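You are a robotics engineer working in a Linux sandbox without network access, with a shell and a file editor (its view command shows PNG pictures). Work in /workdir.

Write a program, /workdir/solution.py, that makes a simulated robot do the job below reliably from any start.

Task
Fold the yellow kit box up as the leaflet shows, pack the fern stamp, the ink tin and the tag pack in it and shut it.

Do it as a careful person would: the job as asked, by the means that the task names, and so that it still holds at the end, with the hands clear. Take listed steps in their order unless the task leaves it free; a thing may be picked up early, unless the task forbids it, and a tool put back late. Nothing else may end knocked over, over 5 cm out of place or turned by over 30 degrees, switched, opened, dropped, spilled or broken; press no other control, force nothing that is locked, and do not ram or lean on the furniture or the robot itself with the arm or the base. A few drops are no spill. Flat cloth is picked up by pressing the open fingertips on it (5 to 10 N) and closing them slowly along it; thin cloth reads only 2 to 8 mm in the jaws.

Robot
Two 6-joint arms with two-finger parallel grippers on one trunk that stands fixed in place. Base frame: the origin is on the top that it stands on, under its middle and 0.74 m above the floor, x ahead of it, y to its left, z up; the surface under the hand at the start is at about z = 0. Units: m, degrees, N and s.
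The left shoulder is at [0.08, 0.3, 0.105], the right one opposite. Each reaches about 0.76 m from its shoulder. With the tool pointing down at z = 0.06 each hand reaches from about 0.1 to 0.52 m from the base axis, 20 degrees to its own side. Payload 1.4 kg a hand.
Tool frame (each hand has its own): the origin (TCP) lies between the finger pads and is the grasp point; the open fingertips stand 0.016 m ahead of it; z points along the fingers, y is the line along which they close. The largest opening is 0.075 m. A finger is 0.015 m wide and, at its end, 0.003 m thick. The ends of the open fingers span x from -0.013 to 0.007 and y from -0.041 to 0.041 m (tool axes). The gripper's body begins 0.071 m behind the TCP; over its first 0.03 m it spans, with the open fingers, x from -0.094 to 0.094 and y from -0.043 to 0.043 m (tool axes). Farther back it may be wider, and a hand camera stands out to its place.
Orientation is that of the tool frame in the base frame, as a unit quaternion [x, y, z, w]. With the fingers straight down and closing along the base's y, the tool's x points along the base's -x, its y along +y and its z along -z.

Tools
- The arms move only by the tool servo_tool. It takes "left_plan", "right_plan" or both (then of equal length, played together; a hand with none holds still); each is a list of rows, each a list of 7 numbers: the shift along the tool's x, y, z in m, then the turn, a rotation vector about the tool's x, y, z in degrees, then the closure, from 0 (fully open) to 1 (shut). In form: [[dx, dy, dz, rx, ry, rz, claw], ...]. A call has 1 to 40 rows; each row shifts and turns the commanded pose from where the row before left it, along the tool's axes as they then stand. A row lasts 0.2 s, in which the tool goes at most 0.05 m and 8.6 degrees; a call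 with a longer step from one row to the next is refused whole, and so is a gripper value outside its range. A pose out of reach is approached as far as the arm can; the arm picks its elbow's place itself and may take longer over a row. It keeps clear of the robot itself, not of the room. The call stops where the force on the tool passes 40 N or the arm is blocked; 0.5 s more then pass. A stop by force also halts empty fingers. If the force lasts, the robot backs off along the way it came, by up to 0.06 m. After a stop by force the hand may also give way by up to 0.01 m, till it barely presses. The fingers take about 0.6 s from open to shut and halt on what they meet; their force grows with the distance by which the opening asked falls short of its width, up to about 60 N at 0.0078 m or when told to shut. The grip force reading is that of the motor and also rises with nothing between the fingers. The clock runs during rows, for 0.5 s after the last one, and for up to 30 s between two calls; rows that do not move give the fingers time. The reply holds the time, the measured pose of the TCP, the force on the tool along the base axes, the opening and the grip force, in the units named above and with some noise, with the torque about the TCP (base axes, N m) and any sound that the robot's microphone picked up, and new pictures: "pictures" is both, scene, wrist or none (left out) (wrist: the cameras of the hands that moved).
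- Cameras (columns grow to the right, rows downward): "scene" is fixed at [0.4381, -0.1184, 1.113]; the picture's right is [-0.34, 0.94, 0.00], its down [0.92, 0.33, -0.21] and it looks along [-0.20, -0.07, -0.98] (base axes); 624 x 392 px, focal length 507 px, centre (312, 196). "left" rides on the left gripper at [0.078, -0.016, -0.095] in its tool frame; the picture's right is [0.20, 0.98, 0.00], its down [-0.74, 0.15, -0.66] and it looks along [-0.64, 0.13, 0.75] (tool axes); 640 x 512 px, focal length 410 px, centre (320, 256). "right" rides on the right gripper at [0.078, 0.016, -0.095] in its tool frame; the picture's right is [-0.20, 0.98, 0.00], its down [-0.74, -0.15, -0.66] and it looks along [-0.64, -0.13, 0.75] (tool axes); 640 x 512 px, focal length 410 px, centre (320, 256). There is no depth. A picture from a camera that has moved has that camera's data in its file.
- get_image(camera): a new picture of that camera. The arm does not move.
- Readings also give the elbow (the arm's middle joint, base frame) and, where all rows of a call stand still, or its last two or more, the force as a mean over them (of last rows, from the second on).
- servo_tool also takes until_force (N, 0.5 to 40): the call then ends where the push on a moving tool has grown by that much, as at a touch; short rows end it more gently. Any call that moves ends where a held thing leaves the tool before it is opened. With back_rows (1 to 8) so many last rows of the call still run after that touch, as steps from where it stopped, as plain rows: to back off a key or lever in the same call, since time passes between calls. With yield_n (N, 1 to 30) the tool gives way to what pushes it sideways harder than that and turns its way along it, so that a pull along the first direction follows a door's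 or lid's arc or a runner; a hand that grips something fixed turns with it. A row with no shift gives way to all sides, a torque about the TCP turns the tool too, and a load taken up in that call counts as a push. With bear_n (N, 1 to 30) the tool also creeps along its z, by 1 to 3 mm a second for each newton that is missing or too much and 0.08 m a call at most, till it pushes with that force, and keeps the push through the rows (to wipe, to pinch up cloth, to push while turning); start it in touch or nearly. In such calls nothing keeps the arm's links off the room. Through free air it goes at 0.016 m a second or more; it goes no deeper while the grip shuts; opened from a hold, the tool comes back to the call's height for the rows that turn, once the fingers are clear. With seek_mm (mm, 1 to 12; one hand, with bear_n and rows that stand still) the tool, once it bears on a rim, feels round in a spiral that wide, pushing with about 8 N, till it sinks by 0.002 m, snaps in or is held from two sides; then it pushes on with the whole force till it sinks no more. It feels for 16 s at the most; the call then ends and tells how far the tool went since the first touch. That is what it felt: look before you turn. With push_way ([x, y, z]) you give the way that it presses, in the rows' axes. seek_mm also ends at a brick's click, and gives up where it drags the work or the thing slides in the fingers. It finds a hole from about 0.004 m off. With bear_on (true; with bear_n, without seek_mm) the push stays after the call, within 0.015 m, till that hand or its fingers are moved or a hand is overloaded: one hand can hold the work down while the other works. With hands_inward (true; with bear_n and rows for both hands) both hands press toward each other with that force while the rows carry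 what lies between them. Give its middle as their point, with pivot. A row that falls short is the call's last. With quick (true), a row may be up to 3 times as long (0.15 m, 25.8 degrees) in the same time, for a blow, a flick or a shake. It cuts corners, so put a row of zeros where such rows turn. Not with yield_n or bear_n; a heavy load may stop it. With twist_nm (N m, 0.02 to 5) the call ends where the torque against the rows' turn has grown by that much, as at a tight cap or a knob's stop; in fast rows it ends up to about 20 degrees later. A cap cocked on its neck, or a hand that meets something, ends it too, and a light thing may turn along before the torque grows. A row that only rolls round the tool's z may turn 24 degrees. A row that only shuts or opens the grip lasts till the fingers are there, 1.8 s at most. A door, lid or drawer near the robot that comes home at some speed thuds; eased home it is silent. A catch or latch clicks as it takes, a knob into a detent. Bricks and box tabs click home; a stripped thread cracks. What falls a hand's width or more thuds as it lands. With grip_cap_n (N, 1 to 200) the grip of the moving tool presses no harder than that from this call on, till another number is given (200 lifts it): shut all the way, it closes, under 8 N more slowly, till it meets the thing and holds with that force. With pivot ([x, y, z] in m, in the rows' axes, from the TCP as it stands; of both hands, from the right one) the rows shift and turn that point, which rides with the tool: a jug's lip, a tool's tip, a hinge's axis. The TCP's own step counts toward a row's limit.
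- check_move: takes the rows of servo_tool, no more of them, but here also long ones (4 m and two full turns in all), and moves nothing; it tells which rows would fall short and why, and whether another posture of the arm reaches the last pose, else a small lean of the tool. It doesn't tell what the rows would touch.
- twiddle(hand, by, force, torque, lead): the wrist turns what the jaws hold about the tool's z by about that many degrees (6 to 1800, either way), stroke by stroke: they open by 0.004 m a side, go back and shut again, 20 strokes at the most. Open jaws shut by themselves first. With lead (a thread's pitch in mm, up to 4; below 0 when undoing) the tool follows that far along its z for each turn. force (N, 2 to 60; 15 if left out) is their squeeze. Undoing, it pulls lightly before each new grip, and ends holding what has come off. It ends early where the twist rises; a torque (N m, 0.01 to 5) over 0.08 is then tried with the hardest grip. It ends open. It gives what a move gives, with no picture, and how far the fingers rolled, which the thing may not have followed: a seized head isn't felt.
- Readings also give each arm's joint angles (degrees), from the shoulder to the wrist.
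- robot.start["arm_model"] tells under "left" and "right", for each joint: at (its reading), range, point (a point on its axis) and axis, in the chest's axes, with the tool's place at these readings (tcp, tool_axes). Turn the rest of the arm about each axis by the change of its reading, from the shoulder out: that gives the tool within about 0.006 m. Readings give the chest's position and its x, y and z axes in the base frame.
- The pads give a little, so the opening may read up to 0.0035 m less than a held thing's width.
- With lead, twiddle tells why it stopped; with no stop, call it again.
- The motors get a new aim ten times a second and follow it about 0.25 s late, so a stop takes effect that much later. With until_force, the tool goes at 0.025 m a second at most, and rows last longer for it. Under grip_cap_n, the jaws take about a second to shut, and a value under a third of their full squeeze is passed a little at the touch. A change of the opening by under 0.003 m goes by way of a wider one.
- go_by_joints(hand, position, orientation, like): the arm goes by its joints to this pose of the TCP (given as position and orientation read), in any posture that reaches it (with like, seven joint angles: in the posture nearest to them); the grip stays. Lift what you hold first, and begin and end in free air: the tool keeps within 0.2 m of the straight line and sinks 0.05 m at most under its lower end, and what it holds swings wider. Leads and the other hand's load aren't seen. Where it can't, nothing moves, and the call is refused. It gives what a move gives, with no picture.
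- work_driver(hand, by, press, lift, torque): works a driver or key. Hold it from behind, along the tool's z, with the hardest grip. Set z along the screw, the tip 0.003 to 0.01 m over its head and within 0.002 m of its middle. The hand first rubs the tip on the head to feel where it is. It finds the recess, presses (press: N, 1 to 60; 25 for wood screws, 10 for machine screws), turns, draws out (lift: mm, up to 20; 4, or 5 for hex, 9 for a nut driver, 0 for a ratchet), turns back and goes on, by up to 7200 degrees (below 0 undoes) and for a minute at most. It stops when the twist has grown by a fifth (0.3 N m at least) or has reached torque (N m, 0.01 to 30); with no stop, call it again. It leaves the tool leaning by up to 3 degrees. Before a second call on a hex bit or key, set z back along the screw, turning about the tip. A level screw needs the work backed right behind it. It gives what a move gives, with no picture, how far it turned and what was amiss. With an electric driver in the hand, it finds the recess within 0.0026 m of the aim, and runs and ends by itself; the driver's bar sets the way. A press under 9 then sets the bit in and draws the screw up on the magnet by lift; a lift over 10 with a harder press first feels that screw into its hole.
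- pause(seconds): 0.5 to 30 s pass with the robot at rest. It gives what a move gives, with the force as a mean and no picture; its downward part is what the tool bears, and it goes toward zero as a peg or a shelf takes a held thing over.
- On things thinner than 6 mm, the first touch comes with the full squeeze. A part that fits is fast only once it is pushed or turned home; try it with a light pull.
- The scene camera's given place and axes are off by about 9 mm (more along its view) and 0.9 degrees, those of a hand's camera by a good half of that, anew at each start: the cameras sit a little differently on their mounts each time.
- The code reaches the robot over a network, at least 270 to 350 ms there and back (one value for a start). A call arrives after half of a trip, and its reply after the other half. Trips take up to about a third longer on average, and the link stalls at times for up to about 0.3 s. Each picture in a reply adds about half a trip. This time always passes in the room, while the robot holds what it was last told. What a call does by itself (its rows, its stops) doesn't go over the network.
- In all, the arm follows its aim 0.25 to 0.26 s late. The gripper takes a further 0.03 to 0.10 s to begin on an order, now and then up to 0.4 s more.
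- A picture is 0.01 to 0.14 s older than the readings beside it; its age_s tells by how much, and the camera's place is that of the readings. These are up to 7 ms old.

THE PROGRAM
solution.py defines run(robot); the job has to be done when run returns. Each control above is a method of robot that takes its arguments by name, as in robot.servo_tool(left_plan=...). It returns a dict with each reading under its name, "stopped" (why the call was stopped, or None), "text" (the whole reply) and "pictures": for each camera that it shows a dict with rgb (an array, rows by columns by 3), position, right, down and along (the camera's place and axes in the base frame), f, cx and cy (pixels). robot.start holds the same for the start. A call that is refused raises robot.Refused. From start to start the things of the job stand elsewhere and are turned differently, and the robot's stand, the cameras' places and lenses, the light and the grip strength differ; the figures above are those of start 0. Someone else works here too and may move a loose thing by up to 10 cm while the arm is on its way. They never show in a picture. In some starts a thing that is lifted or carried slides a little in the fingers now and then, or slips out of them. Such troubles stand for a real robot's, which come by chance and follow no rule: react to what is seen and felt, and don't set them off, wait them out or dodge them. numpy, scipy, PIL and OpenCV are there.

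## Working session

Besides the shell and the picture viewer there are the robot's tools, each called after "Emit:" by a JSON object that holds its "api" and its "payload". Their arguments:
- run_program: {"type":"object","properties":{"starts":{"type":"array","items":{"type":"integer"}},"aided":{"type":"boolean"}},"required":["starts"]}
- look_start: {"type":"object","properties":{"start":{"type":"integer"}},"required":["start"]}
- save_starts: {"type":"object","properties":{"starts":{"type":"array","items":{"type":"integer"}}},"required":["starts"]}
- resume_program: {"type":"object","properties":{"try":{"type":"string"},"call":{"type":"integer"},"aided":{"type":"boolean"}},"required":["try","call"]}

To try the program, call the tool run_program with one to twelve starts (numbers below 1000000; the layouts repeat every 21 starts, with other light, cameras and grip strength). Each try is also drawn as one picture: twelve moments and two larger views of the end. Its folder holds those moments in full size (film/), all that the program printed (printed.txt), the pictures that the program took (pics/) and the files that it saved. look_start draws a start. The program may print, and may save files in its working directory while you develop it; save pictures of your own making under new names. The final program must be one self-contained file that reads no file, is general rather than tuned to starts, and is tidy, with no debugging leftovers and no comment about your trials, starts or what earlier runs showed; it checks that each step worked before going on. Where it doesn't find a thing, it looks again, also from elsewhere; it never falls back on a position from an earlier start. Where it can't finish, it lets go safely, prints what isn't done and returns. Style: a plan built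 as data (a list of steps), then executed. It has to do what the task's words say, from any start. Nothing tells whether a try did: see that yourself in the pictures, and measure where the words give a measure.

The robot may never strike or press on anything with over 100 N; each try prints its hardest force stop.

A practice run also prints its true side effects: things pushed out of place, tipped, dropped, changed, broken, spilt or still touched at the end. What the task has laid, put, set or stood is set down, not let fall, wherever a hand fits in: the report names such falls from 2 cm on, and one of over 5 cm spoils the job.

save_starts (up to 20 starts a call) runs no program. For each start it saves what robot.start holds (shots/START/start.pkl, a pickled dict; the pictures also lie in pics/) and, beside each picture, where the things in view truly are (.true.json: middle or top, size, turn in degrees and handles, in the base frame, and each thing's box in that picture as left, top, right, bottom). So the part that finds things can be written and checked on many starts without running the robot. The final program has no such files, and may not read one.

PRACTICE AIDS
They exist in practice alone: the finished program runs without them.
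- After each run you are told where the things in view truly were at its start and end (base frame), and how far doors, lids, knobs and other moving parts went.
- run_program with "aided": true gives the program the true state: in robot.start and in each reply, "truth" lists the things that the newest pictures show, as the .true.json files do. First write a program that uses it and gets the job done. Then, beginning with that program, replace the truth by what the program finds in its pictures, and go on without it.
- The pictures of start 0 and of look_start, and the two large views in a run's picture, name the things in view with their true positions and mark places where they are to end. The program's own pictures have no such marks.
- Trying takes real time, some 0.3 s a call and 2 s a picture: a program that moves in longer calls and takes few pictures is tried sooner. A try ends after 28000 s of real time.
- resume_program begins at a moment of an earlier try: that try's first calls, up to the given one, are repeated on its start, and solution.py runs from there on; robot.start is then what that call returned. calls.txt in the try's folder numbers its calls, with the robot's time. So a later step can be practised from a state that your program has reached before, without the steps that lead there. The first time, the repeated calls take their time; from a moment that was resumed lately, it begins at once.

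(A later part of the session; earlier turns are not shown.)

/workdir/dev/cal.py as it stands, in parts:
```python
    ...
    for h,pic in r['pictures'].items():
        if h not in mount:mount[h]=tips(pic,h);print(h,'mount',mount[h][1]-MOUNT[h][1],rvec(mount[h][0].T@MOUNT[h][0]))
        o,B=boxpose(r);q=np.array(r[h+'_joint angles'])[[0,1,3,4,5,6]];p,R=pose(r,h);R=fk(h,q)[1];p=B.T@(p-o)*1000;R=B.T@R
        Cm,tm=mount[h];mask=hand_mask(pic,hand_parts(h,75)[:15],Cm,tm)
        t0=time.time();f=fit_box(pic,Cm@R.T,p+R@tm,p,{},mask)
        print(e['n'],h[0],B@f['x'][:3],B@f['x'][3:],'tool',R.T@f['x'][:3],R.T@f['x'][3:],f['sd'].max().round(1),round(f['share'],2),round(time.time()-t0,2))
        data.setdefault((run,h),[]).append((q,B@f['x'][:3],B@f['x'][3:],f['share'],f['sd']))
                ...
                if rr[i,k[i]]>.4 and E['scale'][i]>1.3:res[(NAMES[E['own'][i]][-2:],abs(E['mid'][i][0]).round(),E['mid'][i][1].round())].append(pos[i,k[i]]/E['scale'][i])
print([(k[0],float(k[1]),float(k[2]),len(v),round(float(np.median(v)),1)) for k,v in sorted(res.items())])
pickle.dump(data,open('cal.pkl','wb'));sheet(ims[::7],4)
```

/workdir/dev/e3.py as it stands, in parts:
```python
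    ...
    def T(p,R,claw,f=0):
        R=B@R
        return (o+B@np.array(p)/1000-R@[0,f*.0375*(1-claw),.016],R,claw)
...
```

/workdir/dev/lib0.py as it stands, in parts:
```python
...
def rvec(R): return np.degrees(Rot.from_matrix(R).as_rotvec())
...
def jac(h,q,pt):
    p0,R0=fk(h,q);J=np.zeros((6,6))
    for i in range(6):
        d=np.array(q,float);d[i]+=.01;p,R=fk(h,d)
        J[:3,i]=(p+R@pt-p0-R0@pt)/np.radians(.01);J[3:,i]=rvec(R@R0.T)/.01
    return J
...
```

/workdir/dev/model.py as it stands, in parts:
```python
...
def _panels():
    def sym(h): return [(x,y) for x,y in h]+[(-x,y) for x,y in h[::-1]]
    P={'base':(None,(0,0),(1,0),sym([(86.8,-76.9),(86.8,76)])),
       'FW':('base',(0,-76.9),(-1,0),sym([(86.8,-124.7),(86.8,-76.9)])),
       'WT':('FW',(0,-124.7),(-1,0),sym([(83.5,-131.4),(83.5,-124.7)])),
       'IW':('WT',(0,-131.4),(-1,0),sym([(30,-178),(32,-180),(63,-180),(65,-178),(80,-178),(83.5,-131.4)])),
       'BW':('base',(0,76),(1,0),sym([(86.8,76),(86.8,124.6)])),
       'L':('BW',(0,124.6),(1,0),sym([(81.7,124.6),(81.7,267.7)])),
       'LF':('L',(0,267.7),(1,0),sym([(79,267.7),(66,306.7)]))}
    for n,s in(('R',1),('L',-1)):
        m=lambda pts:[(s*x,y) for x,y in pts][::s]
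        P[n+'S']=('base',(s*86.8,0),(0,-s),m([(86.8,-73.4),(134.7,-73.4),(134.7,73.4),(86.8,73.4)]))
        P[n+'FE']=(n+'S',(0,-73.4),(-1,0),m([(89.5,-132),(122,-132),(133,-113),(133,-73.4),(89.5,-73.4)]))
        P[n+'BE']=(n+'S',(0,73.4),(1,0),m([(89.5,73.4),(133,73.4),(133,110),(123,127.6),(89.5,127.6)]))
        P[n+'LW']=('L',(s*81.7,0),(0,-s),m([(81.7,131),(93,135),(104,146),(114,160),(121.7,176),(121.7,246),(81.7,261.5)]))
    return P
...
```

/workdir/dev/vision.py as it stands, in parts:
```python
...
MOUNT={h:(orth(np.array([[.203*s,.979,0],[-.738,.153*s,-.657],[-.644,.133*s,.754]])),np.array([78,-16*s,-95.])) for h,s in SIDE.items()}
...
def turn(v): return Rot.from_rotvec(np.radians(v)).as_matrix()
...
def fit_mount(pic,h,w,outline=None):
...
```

```bash
cd /workdir/dev; python3 - <<'EOF'
import re
s=open('vision.py').read()
s=re.sub(r"OUTLINE=.*","OUTLINE=np.array([(6.3,18.5,-38),(6,7.5,-11),(6,2.9,14.7),(5.7,2.2,16),(5.7,.1,16),(-5.5,.1,16),(-22.2,.2,-4),(-40.4,1.6,-24)])",s,1)
open('vision.py','w').write(s)
s=open('model.py').read()
s=re.sub(r"LEVELS=.*","LEVELS=[(16,-5.6,6,2.5),(8,-12.5,6.5,4),(-11,-29,6.5,7.5),(-24,-41,6.5,13),(-34,-58,7,17.5),(-42,-90,7,22),(-60,-94,7,26)]",s,1)
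s=s.replace("(86.8,-124.7),(86.8,-76.9)","(88,-124.7),(88,-76.9)").replace("(30,-178),(32,-180),(63,-180),(65,-178),(80,-178)","(30,-177.5),(32,-180.5),(63,-180.5),(65,-177.5),(80,-177.5)").replace("(89.5,-132),(122,-132),(133,-113),(133,-73.4)","(89.5,-132.7),(122,-132.7),(132.7,-113),(132.7,-73.4)").replace("(133,73.4),(133,110),(123,127.6),(89.5,127.6)","(132.7,73.4),(132.7,110),(122,128.2),(89.5,128.2)").replace("(79,267.7),(66,306.7)","(78,267.7),(65,306.7)").replace("(81.7,131),(93,135),(104,146),(114,160)","(81.7,130.5),(93,134.3),(104.4,145.6),(114.3,159.8)")
open('model.py','w').write(s)
s=open('cal.py').read()
s=s.replace("if h not in mount:mount[h]=tips(pic,h);print(h,'mount',mount[h][1]-MOUNT[h][1],rvec(mount[h][0].T@MOUNT[h][0]))","""if h not in mount:
            fs=[fit_mount(a['r']['pictures'][h],h,75) for a in L if h in a['r']['pictures']];x=np.median([f['x'] for f in fs],0);mount[h]=(MOUNT[h][0]@turn(x[3:]).T,MOUNT[h][1]+x[:3]);print(h,x,np.std([f['x'] for f in fs],0))""").replace('[:15]','[:13]')
s=s.replace("print(e['n'],h[0],B@f['x'][:3],B@f['x'][3:],'tool',R.T@f['x'][:3],R.T@f['x'][3:],f['sd'].max().round(1),round(f['share'],2),round(time.time()-t0,2))","print(e['n'],B@f['x'][:3],np.linalg.solve(jac(h,q,np.zeros(3)),np.r_[np.degrees(B@f['x'][:3]/1000),B@f['x'][3:]]),f['sd'].max().round(1),round(f['share'],2))")
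s=s.replace("for k,v in sorted(res.items())]","for k,v in sorted(res.items()) if abs(np.median(v))>.35 and len(v)>15]")
open('cal.py','w').write(s)
EOF
python3 cal.py
```

```text
right [ 6.9  6.6 -6.1  0.1 -0.2 -0.2] [0.1 0.1 0.1 0.  0.  0. ]
2 [-1.8 -1.8  1.5] [ 0.2 -0.9  0.3 -0.1  0.9  0.2] 0.7 0.94
3 [-0.1 -1.5 -0.5] [-0.2 -0.2  0.  -0.3  0.2 -1. ] 0.8 0.99
4 [-2.3 -2.5  0.3] [-0.2 -1.6  1.4 -1.   0.4 -0.4] 0.9 0.97
5 [-2.9 -2.5  1.8] [-0.6 -1.2  0.8 -0.2 -0.4 -1.2] 0.9 0.99
6 [ 1.7 -0.6  0.9] [ 0.1  0.2 -0.5  0.   0.1 -0.5] 0.6 0.99
7 [2.8 0.4 0.2] [-0.1  0.5 -0.5  0.2  0.6 -0.2] 0.8 0.99
8 [ 0.6 -0.7 -0.4] [ 0.2 -0.2 -0.1 -0.2  0.8 -0.5] 0.5 0.98
9 [-0.7 -0.7 -0.7] [ 0.6  0.1  0.1  0.1  0.9 -0. ] 0.5 0.93
10 [ 0.6 -1.1  0.2] [ 0.4 -0.6  0.3 -0.4  1.  -0.3] 0.6 0.98
11 [ 3.1 -1.   1.3] [ 0.1  1.1 -1.1  1.2  1.1 -0.5] 1.0 0.95
12 [1.7 2.1 0.1] [ 0.5  0.5 -0.5 -0.   0.7  0.4] 0.8 0.84
13 [ 0.7 -0.9  0. ] [ 0.2 -0.6  0.1 -0.3  0.4 -0.3] 0.3 0.89
14 [ 2.1  0.  -0. ] [ 0.1 -0.2 -0.  -0.4  0.4 -0.3] 0.4 0.95
15 [1.1 0.7 2.1] [ 0.1 -0.  -0.5  0.3 -0.1 -0.5] 0.6 0.93
left [ 5.1  0.4  3.1 -0.1  0.3 -0. ] [0.1 0.3 0.1 0.1 0.1 0.1]
18 [ 2.1  4.4 -4. ] [ 0.5  1.7 -1.9  2.6  1.9 -2.3] 0.8 0.96
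19 [ 3.3  4.9 -4.8] [-0.1  1.6 -2.1  2.8  1.5 -3. ] 0.4 0.94
20 [ 4.2  4.2 -4.2] [-0.2  1.5 -1.7  2.4  1.4 -2.9] 0.7 0.84
21 [ 4.7  4.7 -8.4] [-0.   1.   0.5  0.7  1.2 -3.1] 0.8 0.93
22 [ 5.1  7.4 -5.1] [-1.7  0.8  0.1  0.7 -1.2 -3.8] 1.1 0.97
23 [ 7.4  3.5 -6.5] [-1.1  2.1 -1.6  2.2  0.5 -3.7] 0.9 0.87
24 [ 6.6  7.  -5.6] [-0.5  0.8 -0.3  1.8  0.9 -3.3] 0.7 0.95
25 [-0.6  4.7 -8. ] [ 0.6  0.8  0.2  0.5  1.8 -2.6] 1.8 0.94
26 [  5.3   8.3 -10.1] [-0.6  0.9 -0.1  1.1  1.3 -3.5] 0.3 0.84
27 [ 4.9  4.2 -2.2] [-0.1  1.  -0.3  0.9  1.5 -2.8] 0.6 0.87
28 [ 8.8  3.  -5.1] [-1.5  0.8 -0.2  1.2 -0.  -4.1] 1.0 0.95
29 [ 1.1  6.9 -9.3] [-0.2  0.4  0.9 -0.3  1.2 -3.5] 0.9 0.96
30 [ 1.   4.8 -9.3] [ 0.2  1.9 -2.3  2.4  1.7 -3. ] 0.8 0.92
31 [ 1.7  7.8 -8.4] [ 0.2  0.3  1.2 -0.5  1.9 -3.2] 1.6 0.84
right [-9.2 -5.  12.3  0.1  0.3  0. ] [0.2 0.3 0.1 0.1 0.1 0.1]
2 [ 2.6 -4.5 -1.2] [ 1.6  0.8 -0.4  0.6  3.5 -1.6] 1.1 0.98
3 [-2.5  3.6 -5.2] [ 1.5  1.  -1.6  1.2  3.  -1.5] 0.4 0.94
4 [-3.5 -1.3 -3.5] [ 2.5 -0.6  0.4 -0.1  3.8 -0.1] 0.8 0.94
5 [ 8.9 -0.7  4.2] [ 0.8  1.6 -0.9  0.4  3.2 -1.5] 0.6 0.88
6 [ 7.9 -2.4  1.7] [ 0.8  1.5 -1.3  1.2  3.6 -1.8] 0.8 0.94
7 [-5.  -1.1  0.4] [ 2.  -0.9  0.5  0.3  2.5 -1.9] 0.9 0.91
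8 [-2.6 -0.2 -6.5] [ 1.5  0.2 -0.2  0.3  3.5 -1.5] 0.5 0.93
9 [ 3.4 -3.2  1.6] [ 1.4  0.8 -0.3  0.6  3.7 -1.5] 0.7 0.82
10 [-0.1 -2.7 -2.9] [ 1.5  0.8 -1.2  0.9  3.7 -1.7] 1.0 0.98
11 [ 7.3 -3.7 -0.2] [ 0.5  1.7 -1.9  2.   3.3 -2.4] 0.9 0.95
12 [ 5.9 -3.5 -0.3] [ 1.   1.3 -1.7  1.   3.1 -1.9] 1.0 0.94
13 [ 2.6 -4.   0.5] [ 1.2  1.  -0.6  1.1  3.6 -2. ] 0.9 0.96
14 [ 0.5 -3.7 -2.7] [ 1.6  0.8 -1.   0.9  3.4 -1.7] 1.3 0.92
15 [ 4.  -5.1 -3. ] [ 1.2  1.2 -1.   0.9  3.6 -1.5] 0.3 0.92
left [ 8.  -2.5 -6.3  0.3  0.3  0. ] [0.1 0.2 0.1 0.1 0.1 0.1]
18 [-2.1  5.7 -3.6] [ 0.4 -0.   0.5  0.9  1.7  0.4] 0.7 0.98
19 [ 3.2  2.3 -0.5] [-0.6  1.7 -2.2  2.4  0.  -0.7] 1.5 0.97
20 [ 3.   8.  -5.5] [-0.5  0.5 -0.2  1.7  0.9 -0.6] 0.8 0.97
21 [-5.   5.6 -4.6] [ 0.1 -1.1  2.  -0.5  0.7 -0.5] 1.8 0.98
22 [ 1.1  5.9 -5.2] [-0.2  0.3  0.3  0.7  1.1 -0.4] 0.3 0.88
23 [ 1.   3.6 -1.2] [-0.7  0.4 -0.1  0.5  0.  -0.3] 2.6 0.97
24 [-1.3  6.4 -2.8] [0.1 0.1 0.4 0.8 1.4 0.4] 0.4 0.92
25 [-0.8  4.5 -4.2] [0.4 0.6 0.2 0.9 1.5 0.7] 0.5 0.96
26 [-0.4  4.5 -4.3] [0.3 0.6 0.2 0.8 1.2 0.2] 0.4 0.95
27 [-1.6  3.9 -4.1] [ 0.1  0.1  0.3  0.7  1.2 -0. ] 0.4 0.94
28 [-1.9  4.4 -1.6] [0.7 0.7 0.  1.2 2.7 1.1] 2.4 0.99
29 [ 0.9  1.5 -1.5] [ 0.1  0.9 -1.   1.2  0.9  0.2] 0.7 0.95
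30 [ 1.   5.4 -7.2] [-0.  -0.5  2.1 -0.4  1.5  0.1] 0.6 0.94
31 [-3.7  6.3 -6. ] [-0.2 -0.9  2.1 -0.8  0.5 -1. ] 1.5 0.99
[('BW', 0.0, 125.0, 34, 0.9), ('FE', 127.0, -123.0, 31, 0.4), ('FW', 0.0, -125.0, 19, 1.0), ('L', 82.0, 196.0, 65, 1.0), ('se', 29.0, -70.0, 35, 0.4), ('se', 48.0, -73.0, 360, 0.4), ('se', 48.0, -68.0, 357, 0.4), ('se', 87.0, -0.0, 39, 0.7)]<stdin>:3: DeprecationWarning: 'count' is passed as positional argument
<stdin>:6: DeprecationWarning: 'count' is passed as positional argument
```

```bash
cd /workdir; ls; ls dev runs; cat dev/lib0.py
```

```text
dev
pics
runs
shots
solution.py
start0
v
dev:
cal.pkl
cal.py
dbg.py
e1.py
e2.py
e3.py
kin.py
lib0.py
mock.py
model.py
mont.py
t.py
vision.py

runs:
003_start0
004_start6
005_start6
006_start6
007_start6
008_start6
009_start10
009_start6
import time, pickle
import numpy as np, cv2
from scipy.spatial.transform import Rotation as Rot
np.set_printoptions(precision=3,suppress=True,linewidth=200)
HANDS=('left','right')
SIDE={'left':1,'right':-1}
LIM=np.array([[-148,173],[-88,118],[2,175],[-88,88],[2,178],[-118,118]],float)
def unit(v):
    v=np.array(v,float);return v/np.linalg.norm(v)
def rot(axis,deg): return Rot.from_rotvec(unit(axis)*np.radians(deg)).as_matrix()
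X,Y,Z=np.eye(3)
def frame(z,x):
    z=unit(z);x=np.array(x,float);x=unit(x-z*(x@z))
    return np.array([x,np.cross(z,x),z]).T
def Rx(d):
    c,s=np.cos(np.radians(d)),np.sin(np.radians(d));return np.array([[1,0,0],[0,c,-s],[0,s,c]])
def Ry(d):
    c,s=np.cos(np.radians(d)),np.sin(np.radians(d));return np.array([[c,0,s],[0,1,0],[-s,0,c]])
def Rz(d):
    c,s=np.cos(np.radians(d)),np.sin(np.radians(d));return np.array([[c,-s,0],[s,c,0],[0,0,1]])
def fk(h,q,full=False):
    s=SIDE[h];R=Rz(-s*q[0]);p=np.array([.06,.3*s,.105])+R@[.02,0,0];pts=[p]
    R=R@Ry(q[1]);p=p+R@[0,0,.264];pts.append(p)
    R=R@Ry(q[2]-90);p=p+R@[.245,0,.06];pts.append(p)
    R=R@Ry(q[3]);p=p+R@[.074,0,0];pts.append(p)
    R=R@Rz(s*(q[4]-90))@Rx(-s*q[5]);p=p+R@[.1663,0,-.044]
    R=R@Ry(90)
    return (p,R,pts) if full else (p,R)
def ik(h,P,R):
    s=SIDE[h];w=P-R@[.044,0,.1663]-[.06,.3*s,.105]
    az=np.degrees(np.arctan2(w[1],w[0]));A=Rz(-az)@R@Ry(-90)
    pitch=np.degrees(np.arctan2(-A[2,0],A[0,0]));yaw=np.degrees(np.arcsin(np.clip(A[1,0],-1,1)))
    B=Rz(-yaw)@Ry(-pitch)@A;roll=np.degrees(np.arctan2(B[2,1],B[1,1]))
    r=np.hypot(w[0],w[1])-.02-.074*np.cos(np.radians(pitch));z=w[2]+.074*np.sin(np.radians(pitch))
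    a,b=.264,np.hypot(.245,.06);c=(r*r+z*z-a*a-b*b)/(2*a*b)
    e=np.arccos(np.clip(c,-1,1));q1=np.degrees(np.arctan2(r,z)-np.arctan2(b*np.sin(e),a+b*np.cos(e)))
    q2=np.degrees(e+np.arctan2(.06,.245))
    q=np.array([-s*az,q1,q2,pitch-q1-q2+90,90+s*yaw,-s*roll])
    m=min((q-LIM[:,0]).min(),(LIM[:,1]-q).min(),(0.97-c)*100)
    return q,m
def pose(r,h): return np.array(r[h+'_position']),Rot.from_quat(r[h+'_orientation']).as_matrix()
def rvec(R): return np.degrees(Rot.from_matrix(R).as_rotvec())
def slerp(A,B,t): return A@Rot.from_rotvec(Rot.from_matrix(A.T@B).as_rotvec()*t).as_matrix()
class Rig:
    def __init__(s,robot):
        s.robot=robot;s.r=robot.start
        if 'left_position' not in s.r: s.r=robot.pause(seconds=0.5)
        s.cmd={h:pose(s.r,h) for h in HANDS}
        s.claw={h:float(np.clip(1-s.r[h+'_width']/.075,0,1)) for h in HANDS}
        s.log=[];s.n=0
    def line(s,h,pts,v=0.03,w=8):
        p,R=s.cmd[h];c=s.claw[h];out=[]
        for pt in pts:
            P,A=np.array(pt[0],float),pt[1];C=pt[2] if len(pt)>2 else c
            n=int(max(1,np.ceil(np.linalg.norm(P-p)/v-1e-6),np.ceil(np.linalg.norm(rvec(R.T@A))/w)))
            out+=[(p+(P-p)*i/n,slerp(R,A,i/n),c+(C-c)*i/n) for i in range(1,n+1)]
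            p,R,c=P,A,C
        return out
    def joint(s,h,P,A,claw=None):
        q0,_=ik(h,*s.cmd[h]);q1,m=ik(h,np.array(P,float),A)
        c=s.claw[h] if claw is None else claw
        for n in range(1,200):
            ps=[fk(h,q0+(q1-q0)*i/n) for i in range(n+1)]
            if all(np.linalg.norm(a[0]-b[0])<.04 and np.linalg.norm(rvec(a[1].T@b[1]))<8.3 for a,b in zip(ps,ps[1:])):break
        return [(p,R,c) for p,R in ps[1:]]
    def play(s,tag='',left=None,right=None,**k):
        paths={h:p for h,p in(('left',left),('right',right)) if p}
        n=max(map(len,paths.values()))
        for h,p in paths.items():
            ms=[ik(h,a,b) for a,b,_ in p];w=min(ms,key=lambda t:t[1])
            if w[1]<0: raise RuntimeError(f'{tag} {h} out of reach {w}')
            p+=[p[-1]]*(n-len(p))
        pics=k.pop('pictures',None)
        for i in range(0,n,40):
            plans={}
            for h,p in paths.items():
                a,R=s.cmd[h];rows=[]
                for P,A,c in p[i:i+40]:
                    rows.append([*map(float,R.T@(P-a)),*map(float,rvec(R.T@A)),float(np.clip(c,0,1))]);a,R=P,A
                s.cmd[h]=(a,R);s.claw[h]=c;plans[h+'_plan']=rows
            if pics and i+40>=n:k['pictures']=pics
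            r=s.r=s.robot.servo_tool(**plans,**k);s.n+=1
            s.note(tag,paths)
            if r['stopped']:
                for h in paths:s.cmd[h]=pose(r,h)
                break
        return r
    def note(s,tag,hs):
        r=s.r
        known={'stopped','text','t','truth','pictures','chest position','chest axes'}
        ex={k:v for k,v in r.items() if k not in known and not k.startswith(('left_','right_')) and 'joints allow' not in k}
        o=f"#{s.n} {tag} t={r['t']}"
        for h in hs:
            p,R=pose(r,h)
            o+=f" | {h[0]} {np.round(p*1000,1)} e{np.round((p-s.cmd[h][0])*1000,1)} r{np.round(rvec(R@s.cmd[h][1].T),1)} F{r[h+'_contact_force']} w{r[h+'_width']*1000:.1f}"
        print(o,r['stopped'] or '',ex or '')
        if 'truth' in r:
            t=s.truth()
            if t!=getattr(s,'lt',None):print('      ',t)
            s.lt=t
        s.log.append(dict(tag=tag,n=s.n,cmd=dict(s.cmd),r=r))
    def truth(s):
        o=''
        for t in sorted(s.r['truth'],key=lambda t:t['name']):
            if t['name']=='yellow kit box':o+=f"box {t['centre']} {t['yaw']} tilt{t['tilt']} "
            elif 'now' in t and 'yellow' in t['name']:o+=''.join(w[0] for w in t['name'].split()[3:]).upper()+f"={t['now']+0:.0f} "
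        return o
    def look(s,c):
        r=s.robot.get_image(camera=c);s.n+=1;s.log.append(dict(tag='look',n=s.n,cmd=dict(s.cmd),r={**s.r,**r}));return r['pictures'][c]
    def save(s): pickle.dump(s.log,open('log.pkl','wb'))
def run(robot):
    g=Rig(robot)
    import sys
    so=sys.stdout;sys.stdout=open('out.txt','w')
    try: main(g)
    finally:
        g.save();sys.stdout.close();sys.stdout=so
def jac(h,q,pt):
    p0,R0=fk(h,q);J=np.zeros((6,6))
    for i in range(6):
        d=np.array(q,float);d[i]+=.01;p,R=fk(h,d)
        J[:3,i]=(p+R@pt-p0-R0@pt)/np.radians(.01);J[3:,i]=rvec(R@R0.T)/.01
    return J
def boxpose(r):
    t=[t for t in r['truth'] if t['name']=='yellow kit box'][0]
    return np.array([*t['centre'][:2],0]),Rz(t['yaw'])
def touch(g,h,T,z0=14,step=4):
    "T(z)->pose; returns commanded z of contact"
    z=z0;g.play('near',**{h:g.line(h,[T(z)],.01)})
    z-=24;r=g.play('touch',**{h:g.line(h,[T(z)],.004)})
    return z+(r[h+'_position'][2]-g.cmd[h][0][2])*1000+.3
```

```bash
cd /workdir/dev; cat model.py; cat e2.py; cat mock.py
```

```text
CARD=2.8
def _panels():
    def sym(h): return [(x,y) for x,y in h]+[(-x,y) for x,y in h[::-1]]
    P={'base':(None,(0,0),(1,0),sym([(86.8,-76.9),(86.8,76)])),
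       'FW':('base',(0,-76.9),(-1,0),sym([(88,-124.7),(88,-76.9)])),
       'WT':('FW',(0,-124.7),(-1,0),sym([(83.5,-131.4),(83.5,-124.7)])),
       'IW':('WT',(0,-131.4),(-1,0),sym([(30,-177.5),(32,-180.5),(63,-180.5),(65,-177.5),(80,-177.5),(83.5,-131.4)])),
       'BW':('base',(0,76),(1,0),sym([(86.8,76),(86.8,124.6)])),
       'L':('BW',(0,124.6),(1,0),sym([(81.7,124.6),(81.7,267.7)])),
       'LF':('L',(0,267.7),(1,0),sym([(78,267.7),(65,306.7)]))}
    for n,s in(('R',1),('L',-1)):
        m=lambda pts:[(s*x,y) for x,y in pts][::s]
        P[n+'S']=('base',(s*86.8,0),(0,-s),m([(86.8,-73.4),(134.7,-73.4),(134.7,73.4),(86.8,73.4)]))
        P[n+'FE']=(n+'S',(0,-73.4),(-1,0),m([(89.5,-132.7),(122,-132.7),(132.7,-113),(132.7,-73.4),(89.5,-73.4)]))
        P[n+'BE']=(n+'S',(0,73.4),(1,0),m([(89.5,73.4),(132.7,73.4),(132.7,110),(122,128.2),(89.5,128.2)]))
        P[n+'LW']=('L',(s*81.7,0),(0,-s),m([(81.7,130.5),(93,134.3),(104.4,145.6),(114.3,159.8),(121.7,176),(121.7,246),(81.7,261.5)]))
    return P
PANELS=_panels()
def panel_frames(ang):
    F={}
    for n,(par,piv,ax,_) in PANELS.items():
        if par is None: F[n]=(np.eye(3),np.array([0,0,1.6]));continue
        a=ang.get(n,0);r=Rx(ax[0]*a) if ax[0] else Ry(ax[1]*a);p=np.array([*piv,0.]);R,t=F[par]
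        F[n]=(R@r,t+R@(p-r@p))
    return F
LEVELS=[(16,-5.6,6,2.5),(8,-12.5,6.5,4),(-11,-29,6.5,7.5),(-24,-41,6.5,13),(-34,-58,7,17.5),(-42,-90,7,22),(-60,-94,7,26)]
def hand_parts(h,w):
    parts=[]
    for s in(1,-1):
        rings=[[(x,s*(w/2+d),z) for x in(a,b) for d in(0,t)] for z,a,b,t in LEVELS]
        parts+=[np.array(a+b,float) for a,b in zip(rings,rings[1:])]
    box=lambda xs,ys,zs:np.array([(x,y,z) for x in xs for y in ys for z in zs],float)
    parts.append(box((-88,0),(-48,48),(-85,-60)))
    parts.append(np.array([(-44+30*np.cos(a),30*np.sin(a),z) for a in np.arange(8)*np.pi/4 for z in(-85,-200)]))
    cy=-16*SIDE[h]
    parts.append(np.vstack([box((-20,),(-4,4),(-118,-110)),box((75,),(cy-4,cy+4),(-110,-102))]))
    parts.append(box((70,98),(cy-13,cy+13),(-119,-92)))
    return parts
def main(g):
    o,B=boxpose(g.r)
    def T(p,R,claw,f=0):
        R=B@R
        return (o+B@np.array(p)/1000-R@[0,f*.0375*(1-claw),.016],R,claw)
    RL=frame([0,-.5,-1],Y)
    RR=frame([0,.3,-1],-X)
    g.play('up',right=g.joint('right',[.25,-.55,.16],frame([.1,-.1,-1],-X)),left=g.joint('left',[.38,.28,.2],frame([.3,0,-1],-X)))
    g.play('over',right=g.joint('right',*T([0,-190,45],RR,0,-1)),left=g.joint('left',*T([0,55,120],RL,1)))
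    zl=touch(g,'left',lambda z:T([0,55,z],RL,1),20)
    g.play('hold',left=g.line('left',[T([0,55,zl-25],RL,1)]))
    z0=touch(g,'right',lambda z:T([0,-186,z],RR,0,-1));print(zl,z0)
    P=lambda L:g.line('right',[T([0,y,z0+z],RR,0,-1) for y,z in L],.005)
    g.play('in',right=P([(-186,-3),(-150,-3)]),pictures='wrist')
    g.play('lift',right=P([(-148,20),(-135,40),(-120,55)]),pictures='wrist')
    g.play('off',right=P([(-195,55)]),pictures='wrist')
    g.play('up',right=g.line('right',[T([0,-195,80],RR,0,-1)]))
    RR=frame([-.2,.2,-1],-Y)
    g.play('over',right=g.joint('right',*T([150,-100,70],frame([0,0,-1],-Y),0,-1)))
    z0=touch(g,'right',lambda z:T([144,-40,z],RR,0,-1));print(zl,z0)
    P=lambda L:g.line('right',[T([x,-40,z0+z],RR,0,-1) for x,z in L],.005)
    g.play('in',right=P([(144,-3),(100,-3)]),pictures='wrist')
    g.play('lift',right=P([(100,15),(95,25),(90,30)]),pictures='wrist')
    g.play('off',right=P([(150,30)]),pictures='wrist')
    g.play('in',right=P([(150,4),(115,4),(95,20),(80,25)]),pictures='wrist')
    g.play('off',right=P([(150,30)]),pictures='wrist')
    g.play('in',right=P([(150,10),(115,10),(95,20),(80,30),(60,30)]),pictures='wrist')
    g.play('off',right=P([(150,40)]),pictures='wrist')
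    g.play('in',right=P([(150,10),(115,10),(95,20),(80,30),(60,30),(50,10)]),pictures='wrist')
    g.play('off',right=P([(70,40),(150,40)]),pictures='wrist')
    for i in range(3): g.play('wait',right=P([(150,40)])*25)
import sys,pickle,json,numpy as np,runpy,io,contextlib,os
from scipy.spatial.transform import Rotation as Rot
class Mock:
    class Refused(Exception):pass
    def __init__(s,start,st=None):
        s.start=st or pickle.load(open(f'/workdir/shots/{start}/start.pkl','rb'))
        if not st:s.start['truth']=json.load(open(f'/workdir/shots/{start}/pics/000_scene.true.json'))['things']
        s.r={k:v for k,v in s.start.items() if k!='arm_model'};s.calls=0;s.r['stopped']=None
    def servo_tool(s,**k):
        r=dict(s.r);s.calls+=1
        for h in('left','right'):
            if h+'_plan' in k:
                p=np.array(r[h+'_position']);R=Rot.from_quat(r[h+'_orientation'])
                assert len(k[h+'_plan'])<=40
                for row in k[h+'_plan']:
                    assert np.linalg.norm(row[:3])<=.05 and np.linalg.norm(row[3:6])<=8.6,row
                    p=p+R.apply(row[:3]);R=R*Rot.from_rotvec(np.radians(row[3:6]))
                r[h+'_position']=list(p);r[h+'_orientation']=list(R.as_quat());r[h+'_width']=.075*(1-row[6]);n=len(k[h+'_plan'])
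        r['t']=round(r['t']+.2*n+.8,1);s.r=r;return r
    def get_image(s,camera):return dict(pictures={camera:None},stopped=None)
    def pause(s,seconds):return s.r
if __name__=='__main__':
    os.chdir('/tmp')
    if len(sys.argv)>2:
        L=pickle.load(open(f'/workdir/runs/{sys.argv[1]}/log.pkl','rb'));m=Mock(0,[e for e in L if e['n']==int(sys.argv[2])][0]['r'])
    else:m=Mock(int(sys.argv[1]))
    with contextlib.redirect_stdout(io.StringIO()): runpy.run_path('/workdir/solution.py')['run'](m)
    print('mock ok',m.calls,m.r['t'])
```

```bash
cd /workdir/dev; cat vision.py; cat dbg.py; cat ../runs/008_start6/out.txt | cut -c1-220; ls ../runs/008_start6 ../runs/008_start6/film
```

```text
def orth(M):
    u,_,v=np.linalg.svd(M);return u@v
MOUNT={h:(orth(np.array([[.203*s,.979,0],[-.738,.153*s,-.657],[-.644,.133*s,.754]])),np.array([78,-16*s,-95.])) for h,s in SIDE.items()}
def project(pic,C,t,P):
    q=(P-t)@C.T
    return q[...,:2]/np.maximum(q[...,2:],1)*pic['f']+[pic['cx']-.5,pic['cy']-.5]
def sample(img,uv):
    uv=uv.astype('f4');return cv2.remap(img,uv[...,0],uv[...,1],cv2.INTER_LINEAR,borderMode=cv2.BORDER_REPLICATE)
def features(pic):
    if 'feat' not in pic:
        f=cv2.GaussianBlur(pic['rgb'].astype('f4'),(0,0),.7);r,g,b=f[...,0],f[...,1],f[...,2]
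        sat=(np.minimum(r,g*1.2)-b)/(r+6)
        pic['feat']=(np.clip((sat-.42)/.2,0,1),(r+g)/2+4)
    return pic['feat']
def _samples(step=3.):
    S={}
    def inside(poly,p): return cv2.pointPolygonTest(np.array(poly,'f4'),(float(p[0]),float(p[1])),False)>0
    for n,(_,_,_,poly) in PANELS.items():
        rings=[poly]+([[(a,-73),(a,-67.5),(b,-67.5),(b,-73)] for a,b in((29,66),(-66,-29))] if n=='base' else [])
        rows=[]
        for ring in rings:
            for a,b in zip(ring,ring[1:]+ring[:1]):
                a,b=np.array(a,float),np.array(b,float);L=np.linalg.norm(b-a);d=(b-a)/L;o=np.array([d[1],-d[0]])
                if L<5:continue
                k=max(1,int((L-2)/step))
                for u in (np.arange(k)+.5)/k:
                    p=a+d*(1+(L-2)*u)
                    rows.append([*p,0,*d,0,*o,0,any(inside(v[3],p+.5*o) for m,v in PANELS.items() if m!=n),*(a+b)/2])
        S[n]=np.array(rows)
    return S
SAMPLES=_samples()
def _planes():
    H={}
    for n,v in PANELS.items():
        h=cv2.convexHull(np.array(v[3],'f4'))[:,0].astype(float);d=np.roll(h,-1,0)-h
        o=np.c_[d[:,1],-d[:,0]];o/=np.linalg.norm(o,axis=1)[:,None];H[n]=(o,(o*h).sum(1))
    return H
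PLANES=_planes()
NAMES=list(PANELS)
def cast(F,t,P,own=None,grow=0):
    "share of the way from t to P at which the ray first meets card"
    best=np.full(len(P),np.inf)
    for i,n in enumerate(NAMES):
        R,o=F[n];a=(t-o)@R;d=(P-t)@R;nrm,off=PLANES[n]
        for z in(-CARD/2,CARD/2):
            u=(z-a[2])/np.where(np.abs(d[:,2])<1e-9,1e-9,d[:,2]);q=a[:2]+u[:,None]*d[:,:2]
            hit=(u>0)&((q@nrm.T-off).max(1)<grow)
            if own is not None:hit&=own!=i
            best=np.where(hit,np.minimum(best,u),best)
    return best
def hand_mask(pic,parts,C,t,grow=5):
    m=np.zeros(pic['rgb'].shape[:2],'u1')
    for P in parts:
        P=P[(P-t)@C[2]>8]
        if len(P)>2: cv2.fillConvexPoly(m,cv2.convexHull(np.clip(project(pic,C,t,P),-4000,4000).astype('i4')),1)
    return cv2.dilate(m,np.ones((2*grow+1,)*2,'u1'))
def visible_edges(pic,C,t,ang,mask,skip=()):
    F=panel_frames(ang);loc=[];W=[];own=[];D=[];O=[];S=[]
    for i,n in enumerate(NAMES):
        if n in skip:continue
        R,o=F[n];s=SAMPLES[n];p=s[:,:3]+[0,0,np.sign((t-o)@R[:,2])*CARD/2]
        loc.append(p);W.append(p@R.T+o);own.append(np.full(len(p),i));D.append(s[:,3:6]@R.T);O.append(s[:,6:9]@R.T);S.append(s[:,9:])
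    loc,W,own,D,O,S=map(np.concatenate,(loc,W,own,D,O,S))
    uv=project(pic,C,t,W);H,Wd=mask.shape
    ok=((W-t)@C[2]>25)&(uv[:,0]>3)&(uv[:,0]<Wd-4)&(uv[:,1]>3)&(uv[:,1]<H-4)
    ok[ok]=mask[uv[ok,1].astype(int),uv[ok,0].astype(int)]==0
    loc,W,own,D,O,S,uv=(a[ok] for a in(loc,W,own,D,O,S,uv))
    dist=np.linalg.norm(W-t,axis=1)
    tg=project(pic,C,t,W+D)-uv;ln=np.linalg.norm(tg,axis=1);nr=np.c_[tg[:,1],-tg[:,0]]/ln[:,None]
    out=((project(pic,C,t,W+O)-uv)*nr).sum(1);nr*=np.sign(out)[:,None]
    beyond=W+(nr@C[:2])*(4+2*dist/pic['f'])[:,None]
    backed=np.isfinite(cast(F,t,beyond,own))
    cut=(O*(t-W)).sum(1)/dist*CARD*pic['f']/dist
    ok=(cast(F,t,W,own,.5)>1-2.5/dist)&(np.abs(out)*dist/pic['f']>.12)&~(backed&(S[:,0]>0))
    kind=np.where(~backed,0,np.where(cut>1.2,1,2))
    return {k:v[ok] for k,v in dict(loc=loc,own=own,uv=uv,nr=nr,kind=kind,wt=np.minimum(1,ln/1.5),mid=S[:,1:],scale=np.abs(out)).items()}
def profiles(img,E,reach):
    k=np.arange(-reach-4,reach+5)
    uv=E['uv'][:,None]+E['nr'][:,None]*k[None,:,None];tg=np.c_[-E['nr'][:,1],E['nr'][:,0]][:,None]*1.5
    return sum(sample(img,uv+j*tg) for j in(-1,0,1))/3
def peaks(raw,r):
    peak=np.zeros_like(r,bool);peak[:,1:-1]=(raw[:,1:-1]>=raw[:,:-2])&(raw[:,1:-1]>raw[:,2:])
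    sub=np.zeros_like(r);den=raw[:,:-2]-2*raw[:,1:-1]+raw[:,2:]
    sub[:,1:-1]=np.clip(.5*(raw[:,:-2]-raw[:,2:])/np.minimum(den,-1e-6),-.5,.5)
    r=r*peak;top=np.argsort(-r,1)[:,:4]
    return np.minimum(1,np.take_along_axis(r,top,1)),np.take_along_axis(np.arange(r.shape[1])-r.shape[1]//2+sub,top,1)
def responses(pic,E,reach):
    y,l=(profiles(a,E,reach) for a in features(pic))
    f=y*l;inn=y[:,1:-7]
    drop=(f[:,3:-5]-f[:,5:-3])/l[:,1:-7]
    shade=np.abs(l[:,3:-5]-l[:,5:-3])/(l[:,3:-5]+l[:,5:-3])*2
    r=np.where(E['kind'][:,None]==2,np.clip(shade*5-.15,0,.7)*y[:,7:-1],np.clip(drop*2.2-.12,0,2))*inn
    return peaks(np.where(E['kind'][:,None]==2,shade,drop),r)
def align(n,edges,pixels,respond,reach=70):
    def linear(x,reach):
        E=edges(x)
        if len(E['uv'])<12:return None
        J=np.array([((pixels(x+d*.01,E)-E['uv'])*E['nr']).sum(1)/.01 for d in np.eye(n)]).T
        return E,J,*respond(E,reach)
    def settle(x,d,lin,widths):
        E,J,r,pos=lin
        for s in widths:
            e=pos-(J@d)[:,None];w=r*np.exp(-.5*(e/s)**2);tot=w.sum(1);m=(w*pos).sum(1)/(tot+1e-9)
            k=E['wt']*tot/(tot+.15)/(s*s*2);A=(J.T*k)@J+np.eye(n)
            d=np.linalg.solve(A,J.T@(k*m)-x)
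        hit=np.minimum(1,w.max(1)*1.5)
        return (E['wt']*hit).sum()-1.5*((x+d)**2).sum(),x+d,A,hit
    x=np.zeros(n);lin=linear(x,reach)
    if lin is None:return None
    rng=np.random.default_rng(0);widths=np.geomspace(reach*.43,3,8)
    tries=[settle(x,rng.normal(size=n)*.9*(i>2),lin,widths[i%3:]) for i in range(48)]
    tries.sort(key=lambda a:-a[0]);seeds=[]
    for _,y,_,_ in tries:
        if len(seeds)<4 and all(np.abs(lin[1]@(y-z)).mean()>2.5 for z in seeds):seeds.append(y)
    best=None
    for y in seeds+[x]:
        for r,widths in((24,(8,6,4,3)),(10,(3,2,2)),(6,(1.5,1.2,1.2))):
            l=linear(y,min(r,reach))
            if l is None:break
            sc,y,A,hit=settle(y,0*y,l,widths)
        else:
            w=l[0]['wt']*(l[0]['kind']<2);sc-=.3*w.sum()
            if best is None or sc>best['score']:best=dict(score=sc,x=y,cov=np.linalg.inv(A),hit=hit,E=l[0],J=l[1],share=(w*hit).sum()/max(w.sum(),1))
    return best
def turn(v): return Rot.from_rotvec(np.radians(v)).as_matrix()
def fit_box(pic,C0,t0,pivot,ang0,mask,spos=8,srot=3,free={},skip=()):
    keys=list(free);sig=np.r_[np.ones(3)*spos,np.ones(3)*srot,[free[k] for k in keys]]
    def state(x):
        v=x*sig;R=turn(v[3:6])
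        return C0@R.T,pivot+R@(t0-pivot)+v[:3],{**ang0,**{k:ang0.get(k,0)+a for k,a in zip(keys,v[6:])}}
    def pixels(x,E):
        C,t,ang=state(x);F=panel_frames(ang);R=np.array([F[n][0] for n in NAMES])[E['own']];o=np.array([F[n][1] for n in NAMES])[E['own']]
        return project(pic,C,t,np.einsum('nij,nj->ni',R,E['loc'])+o)
    f=align(len(sig),lambda x:visible_edges(pic,*state(x),mask,skip),pixels,lambda E,r:responses(pic,E,r))
    if f:f['C'],f['t'],f['ang']=state(f['x']);f['x']=f['x']*sig;f['sd']=np.sqrt(np.diag(f['cov']))*sig
    return f
OUTLINE=np.array([(6.3,18.5,-38),(6,7.5,-11),(6,2.9,14.7),(5.7,2.2,16),(5.7,.1,16),(-5.5,.1,16),(-22.2,.2,-4),(-40.4,1.6,-24)])
def fit_mount(pic,h,w,outline=None):
    O=OUTLINE if outline is None else outline
    C0,t0=MOUNT[h];sig=np.array([4.5,3.5,5,.35,.35,.35]);P=[];D=[];S=[];K=[]
    for s in(1,-1):
        for k,(a,b) in enumerate(zip(O,O[1:])):
            n=max(3,int(np.linalg.norm(b-a)))
            for u in(np.arange(n)+.5)/n:P.append((a+(b-a)*u+[0,w/2,0])*[1,s,1]);D.append(unit(b-a)*[1,s,1]);S.append(s);K.append(k+u)
    P,D,S=map(np.array,(P,D,S))
    state=lambda x:(C0@turn(x[3:]*sig[3:]).T,t0+x[:3]*sig[:3])
    pixels=lambda x,E=None:project(pic,*state(x),P)
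    def edges(x):
        uv=pixels(x);tg=project(pic,*state(x),P+D*.1)-uv;tg/=np.linalg.norm(tg,axis=1)[:,None]
        return dict(uv=uv,nr=np.c_[-tg[:,1],tg[:,0]]*S[:,None],wt=np.ones(len(P)),kind=np.zeros(len(P)),K=np.array(K),S=S)
    def respond(E,reach):
        l=profiles(np.log(features(pic)[1]+6),E,reach);d=l[:,5:-3]-l[:,3:-5]
        return peaks(np.abs(d),np.clip(np.maximum(d,-.5*d)*4-.15,0,2))
    f=align(6,edges,pixels,respond,60);f['mount']=state(f['x']);f['x']=f['x']*sig;f['sd']=np.sqrt(np.diag(f['cov']))*sig;f['resp']=respond(edges(f['x']/sig),8);f['E']=edges(f['x']/sig)
    return f
def draw(pic,C,t,ang,fit=None,label=''):
    im=pic['rgb'][:,:,::-1].astype('f4');im=np.clip(im*235/np.percentile(im,99),0,255).astype('u1').copy()
    E=visible_edges(pic,C,t,ang,np.zeros(im.shape[:2],'u1')) if fit is None else fit['E']
    for i,(u,v) in enumerate(E['uv']):
        col=(255,0,0) if fit is None else ((0,160,0) if fit['hit'][i]>.4 else (0,0,255) if E['kind'][i]<2 else (255,0,255))
        cv2.circle(im,(int(u*8+.5),int(v*8+.5)),10,col,-1,cv2.LINE_AA,3)
    cv2.putText(im,label,(5,20),0,.6,(255,255,0),2)
    return im
def sheet(ims,cols=4,w=480,out='/workdir/v/m.png'):
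    ims=[cv2.resize(i,(w,int(w*i.shape[0]/i.shape[1])),interpolation=cv2.INTER_AREA) for i in ims];H=max(i.shape[0] for i in ims)
    ims=[cv2.copyMakeBorder(i,0,H-i.shape[0],0,0,0) for i in ims]
    while len(ims)%cols:ims.append(ims[0]*0)
    cv2.imwrite(out,np.vstack([np.hstack(ims[i:i+cols]) for i in range(0,len(ims),cols)]))
../runs/008_start6:
calls.txt
film
film.png
log.pkl
pics
printed.txt
solution.py

../runs/008_start6/film:
00_0s.png
01_5s.png
02_17s.png
03_25s.png
04_32s.png
05_43s.png
06_49s.png
07_70s.png
08_76s.png
09_82s.png
10_94s.png
11_94s.pngcat: ../runs/008_start6/out.txt: No such file or directory
```

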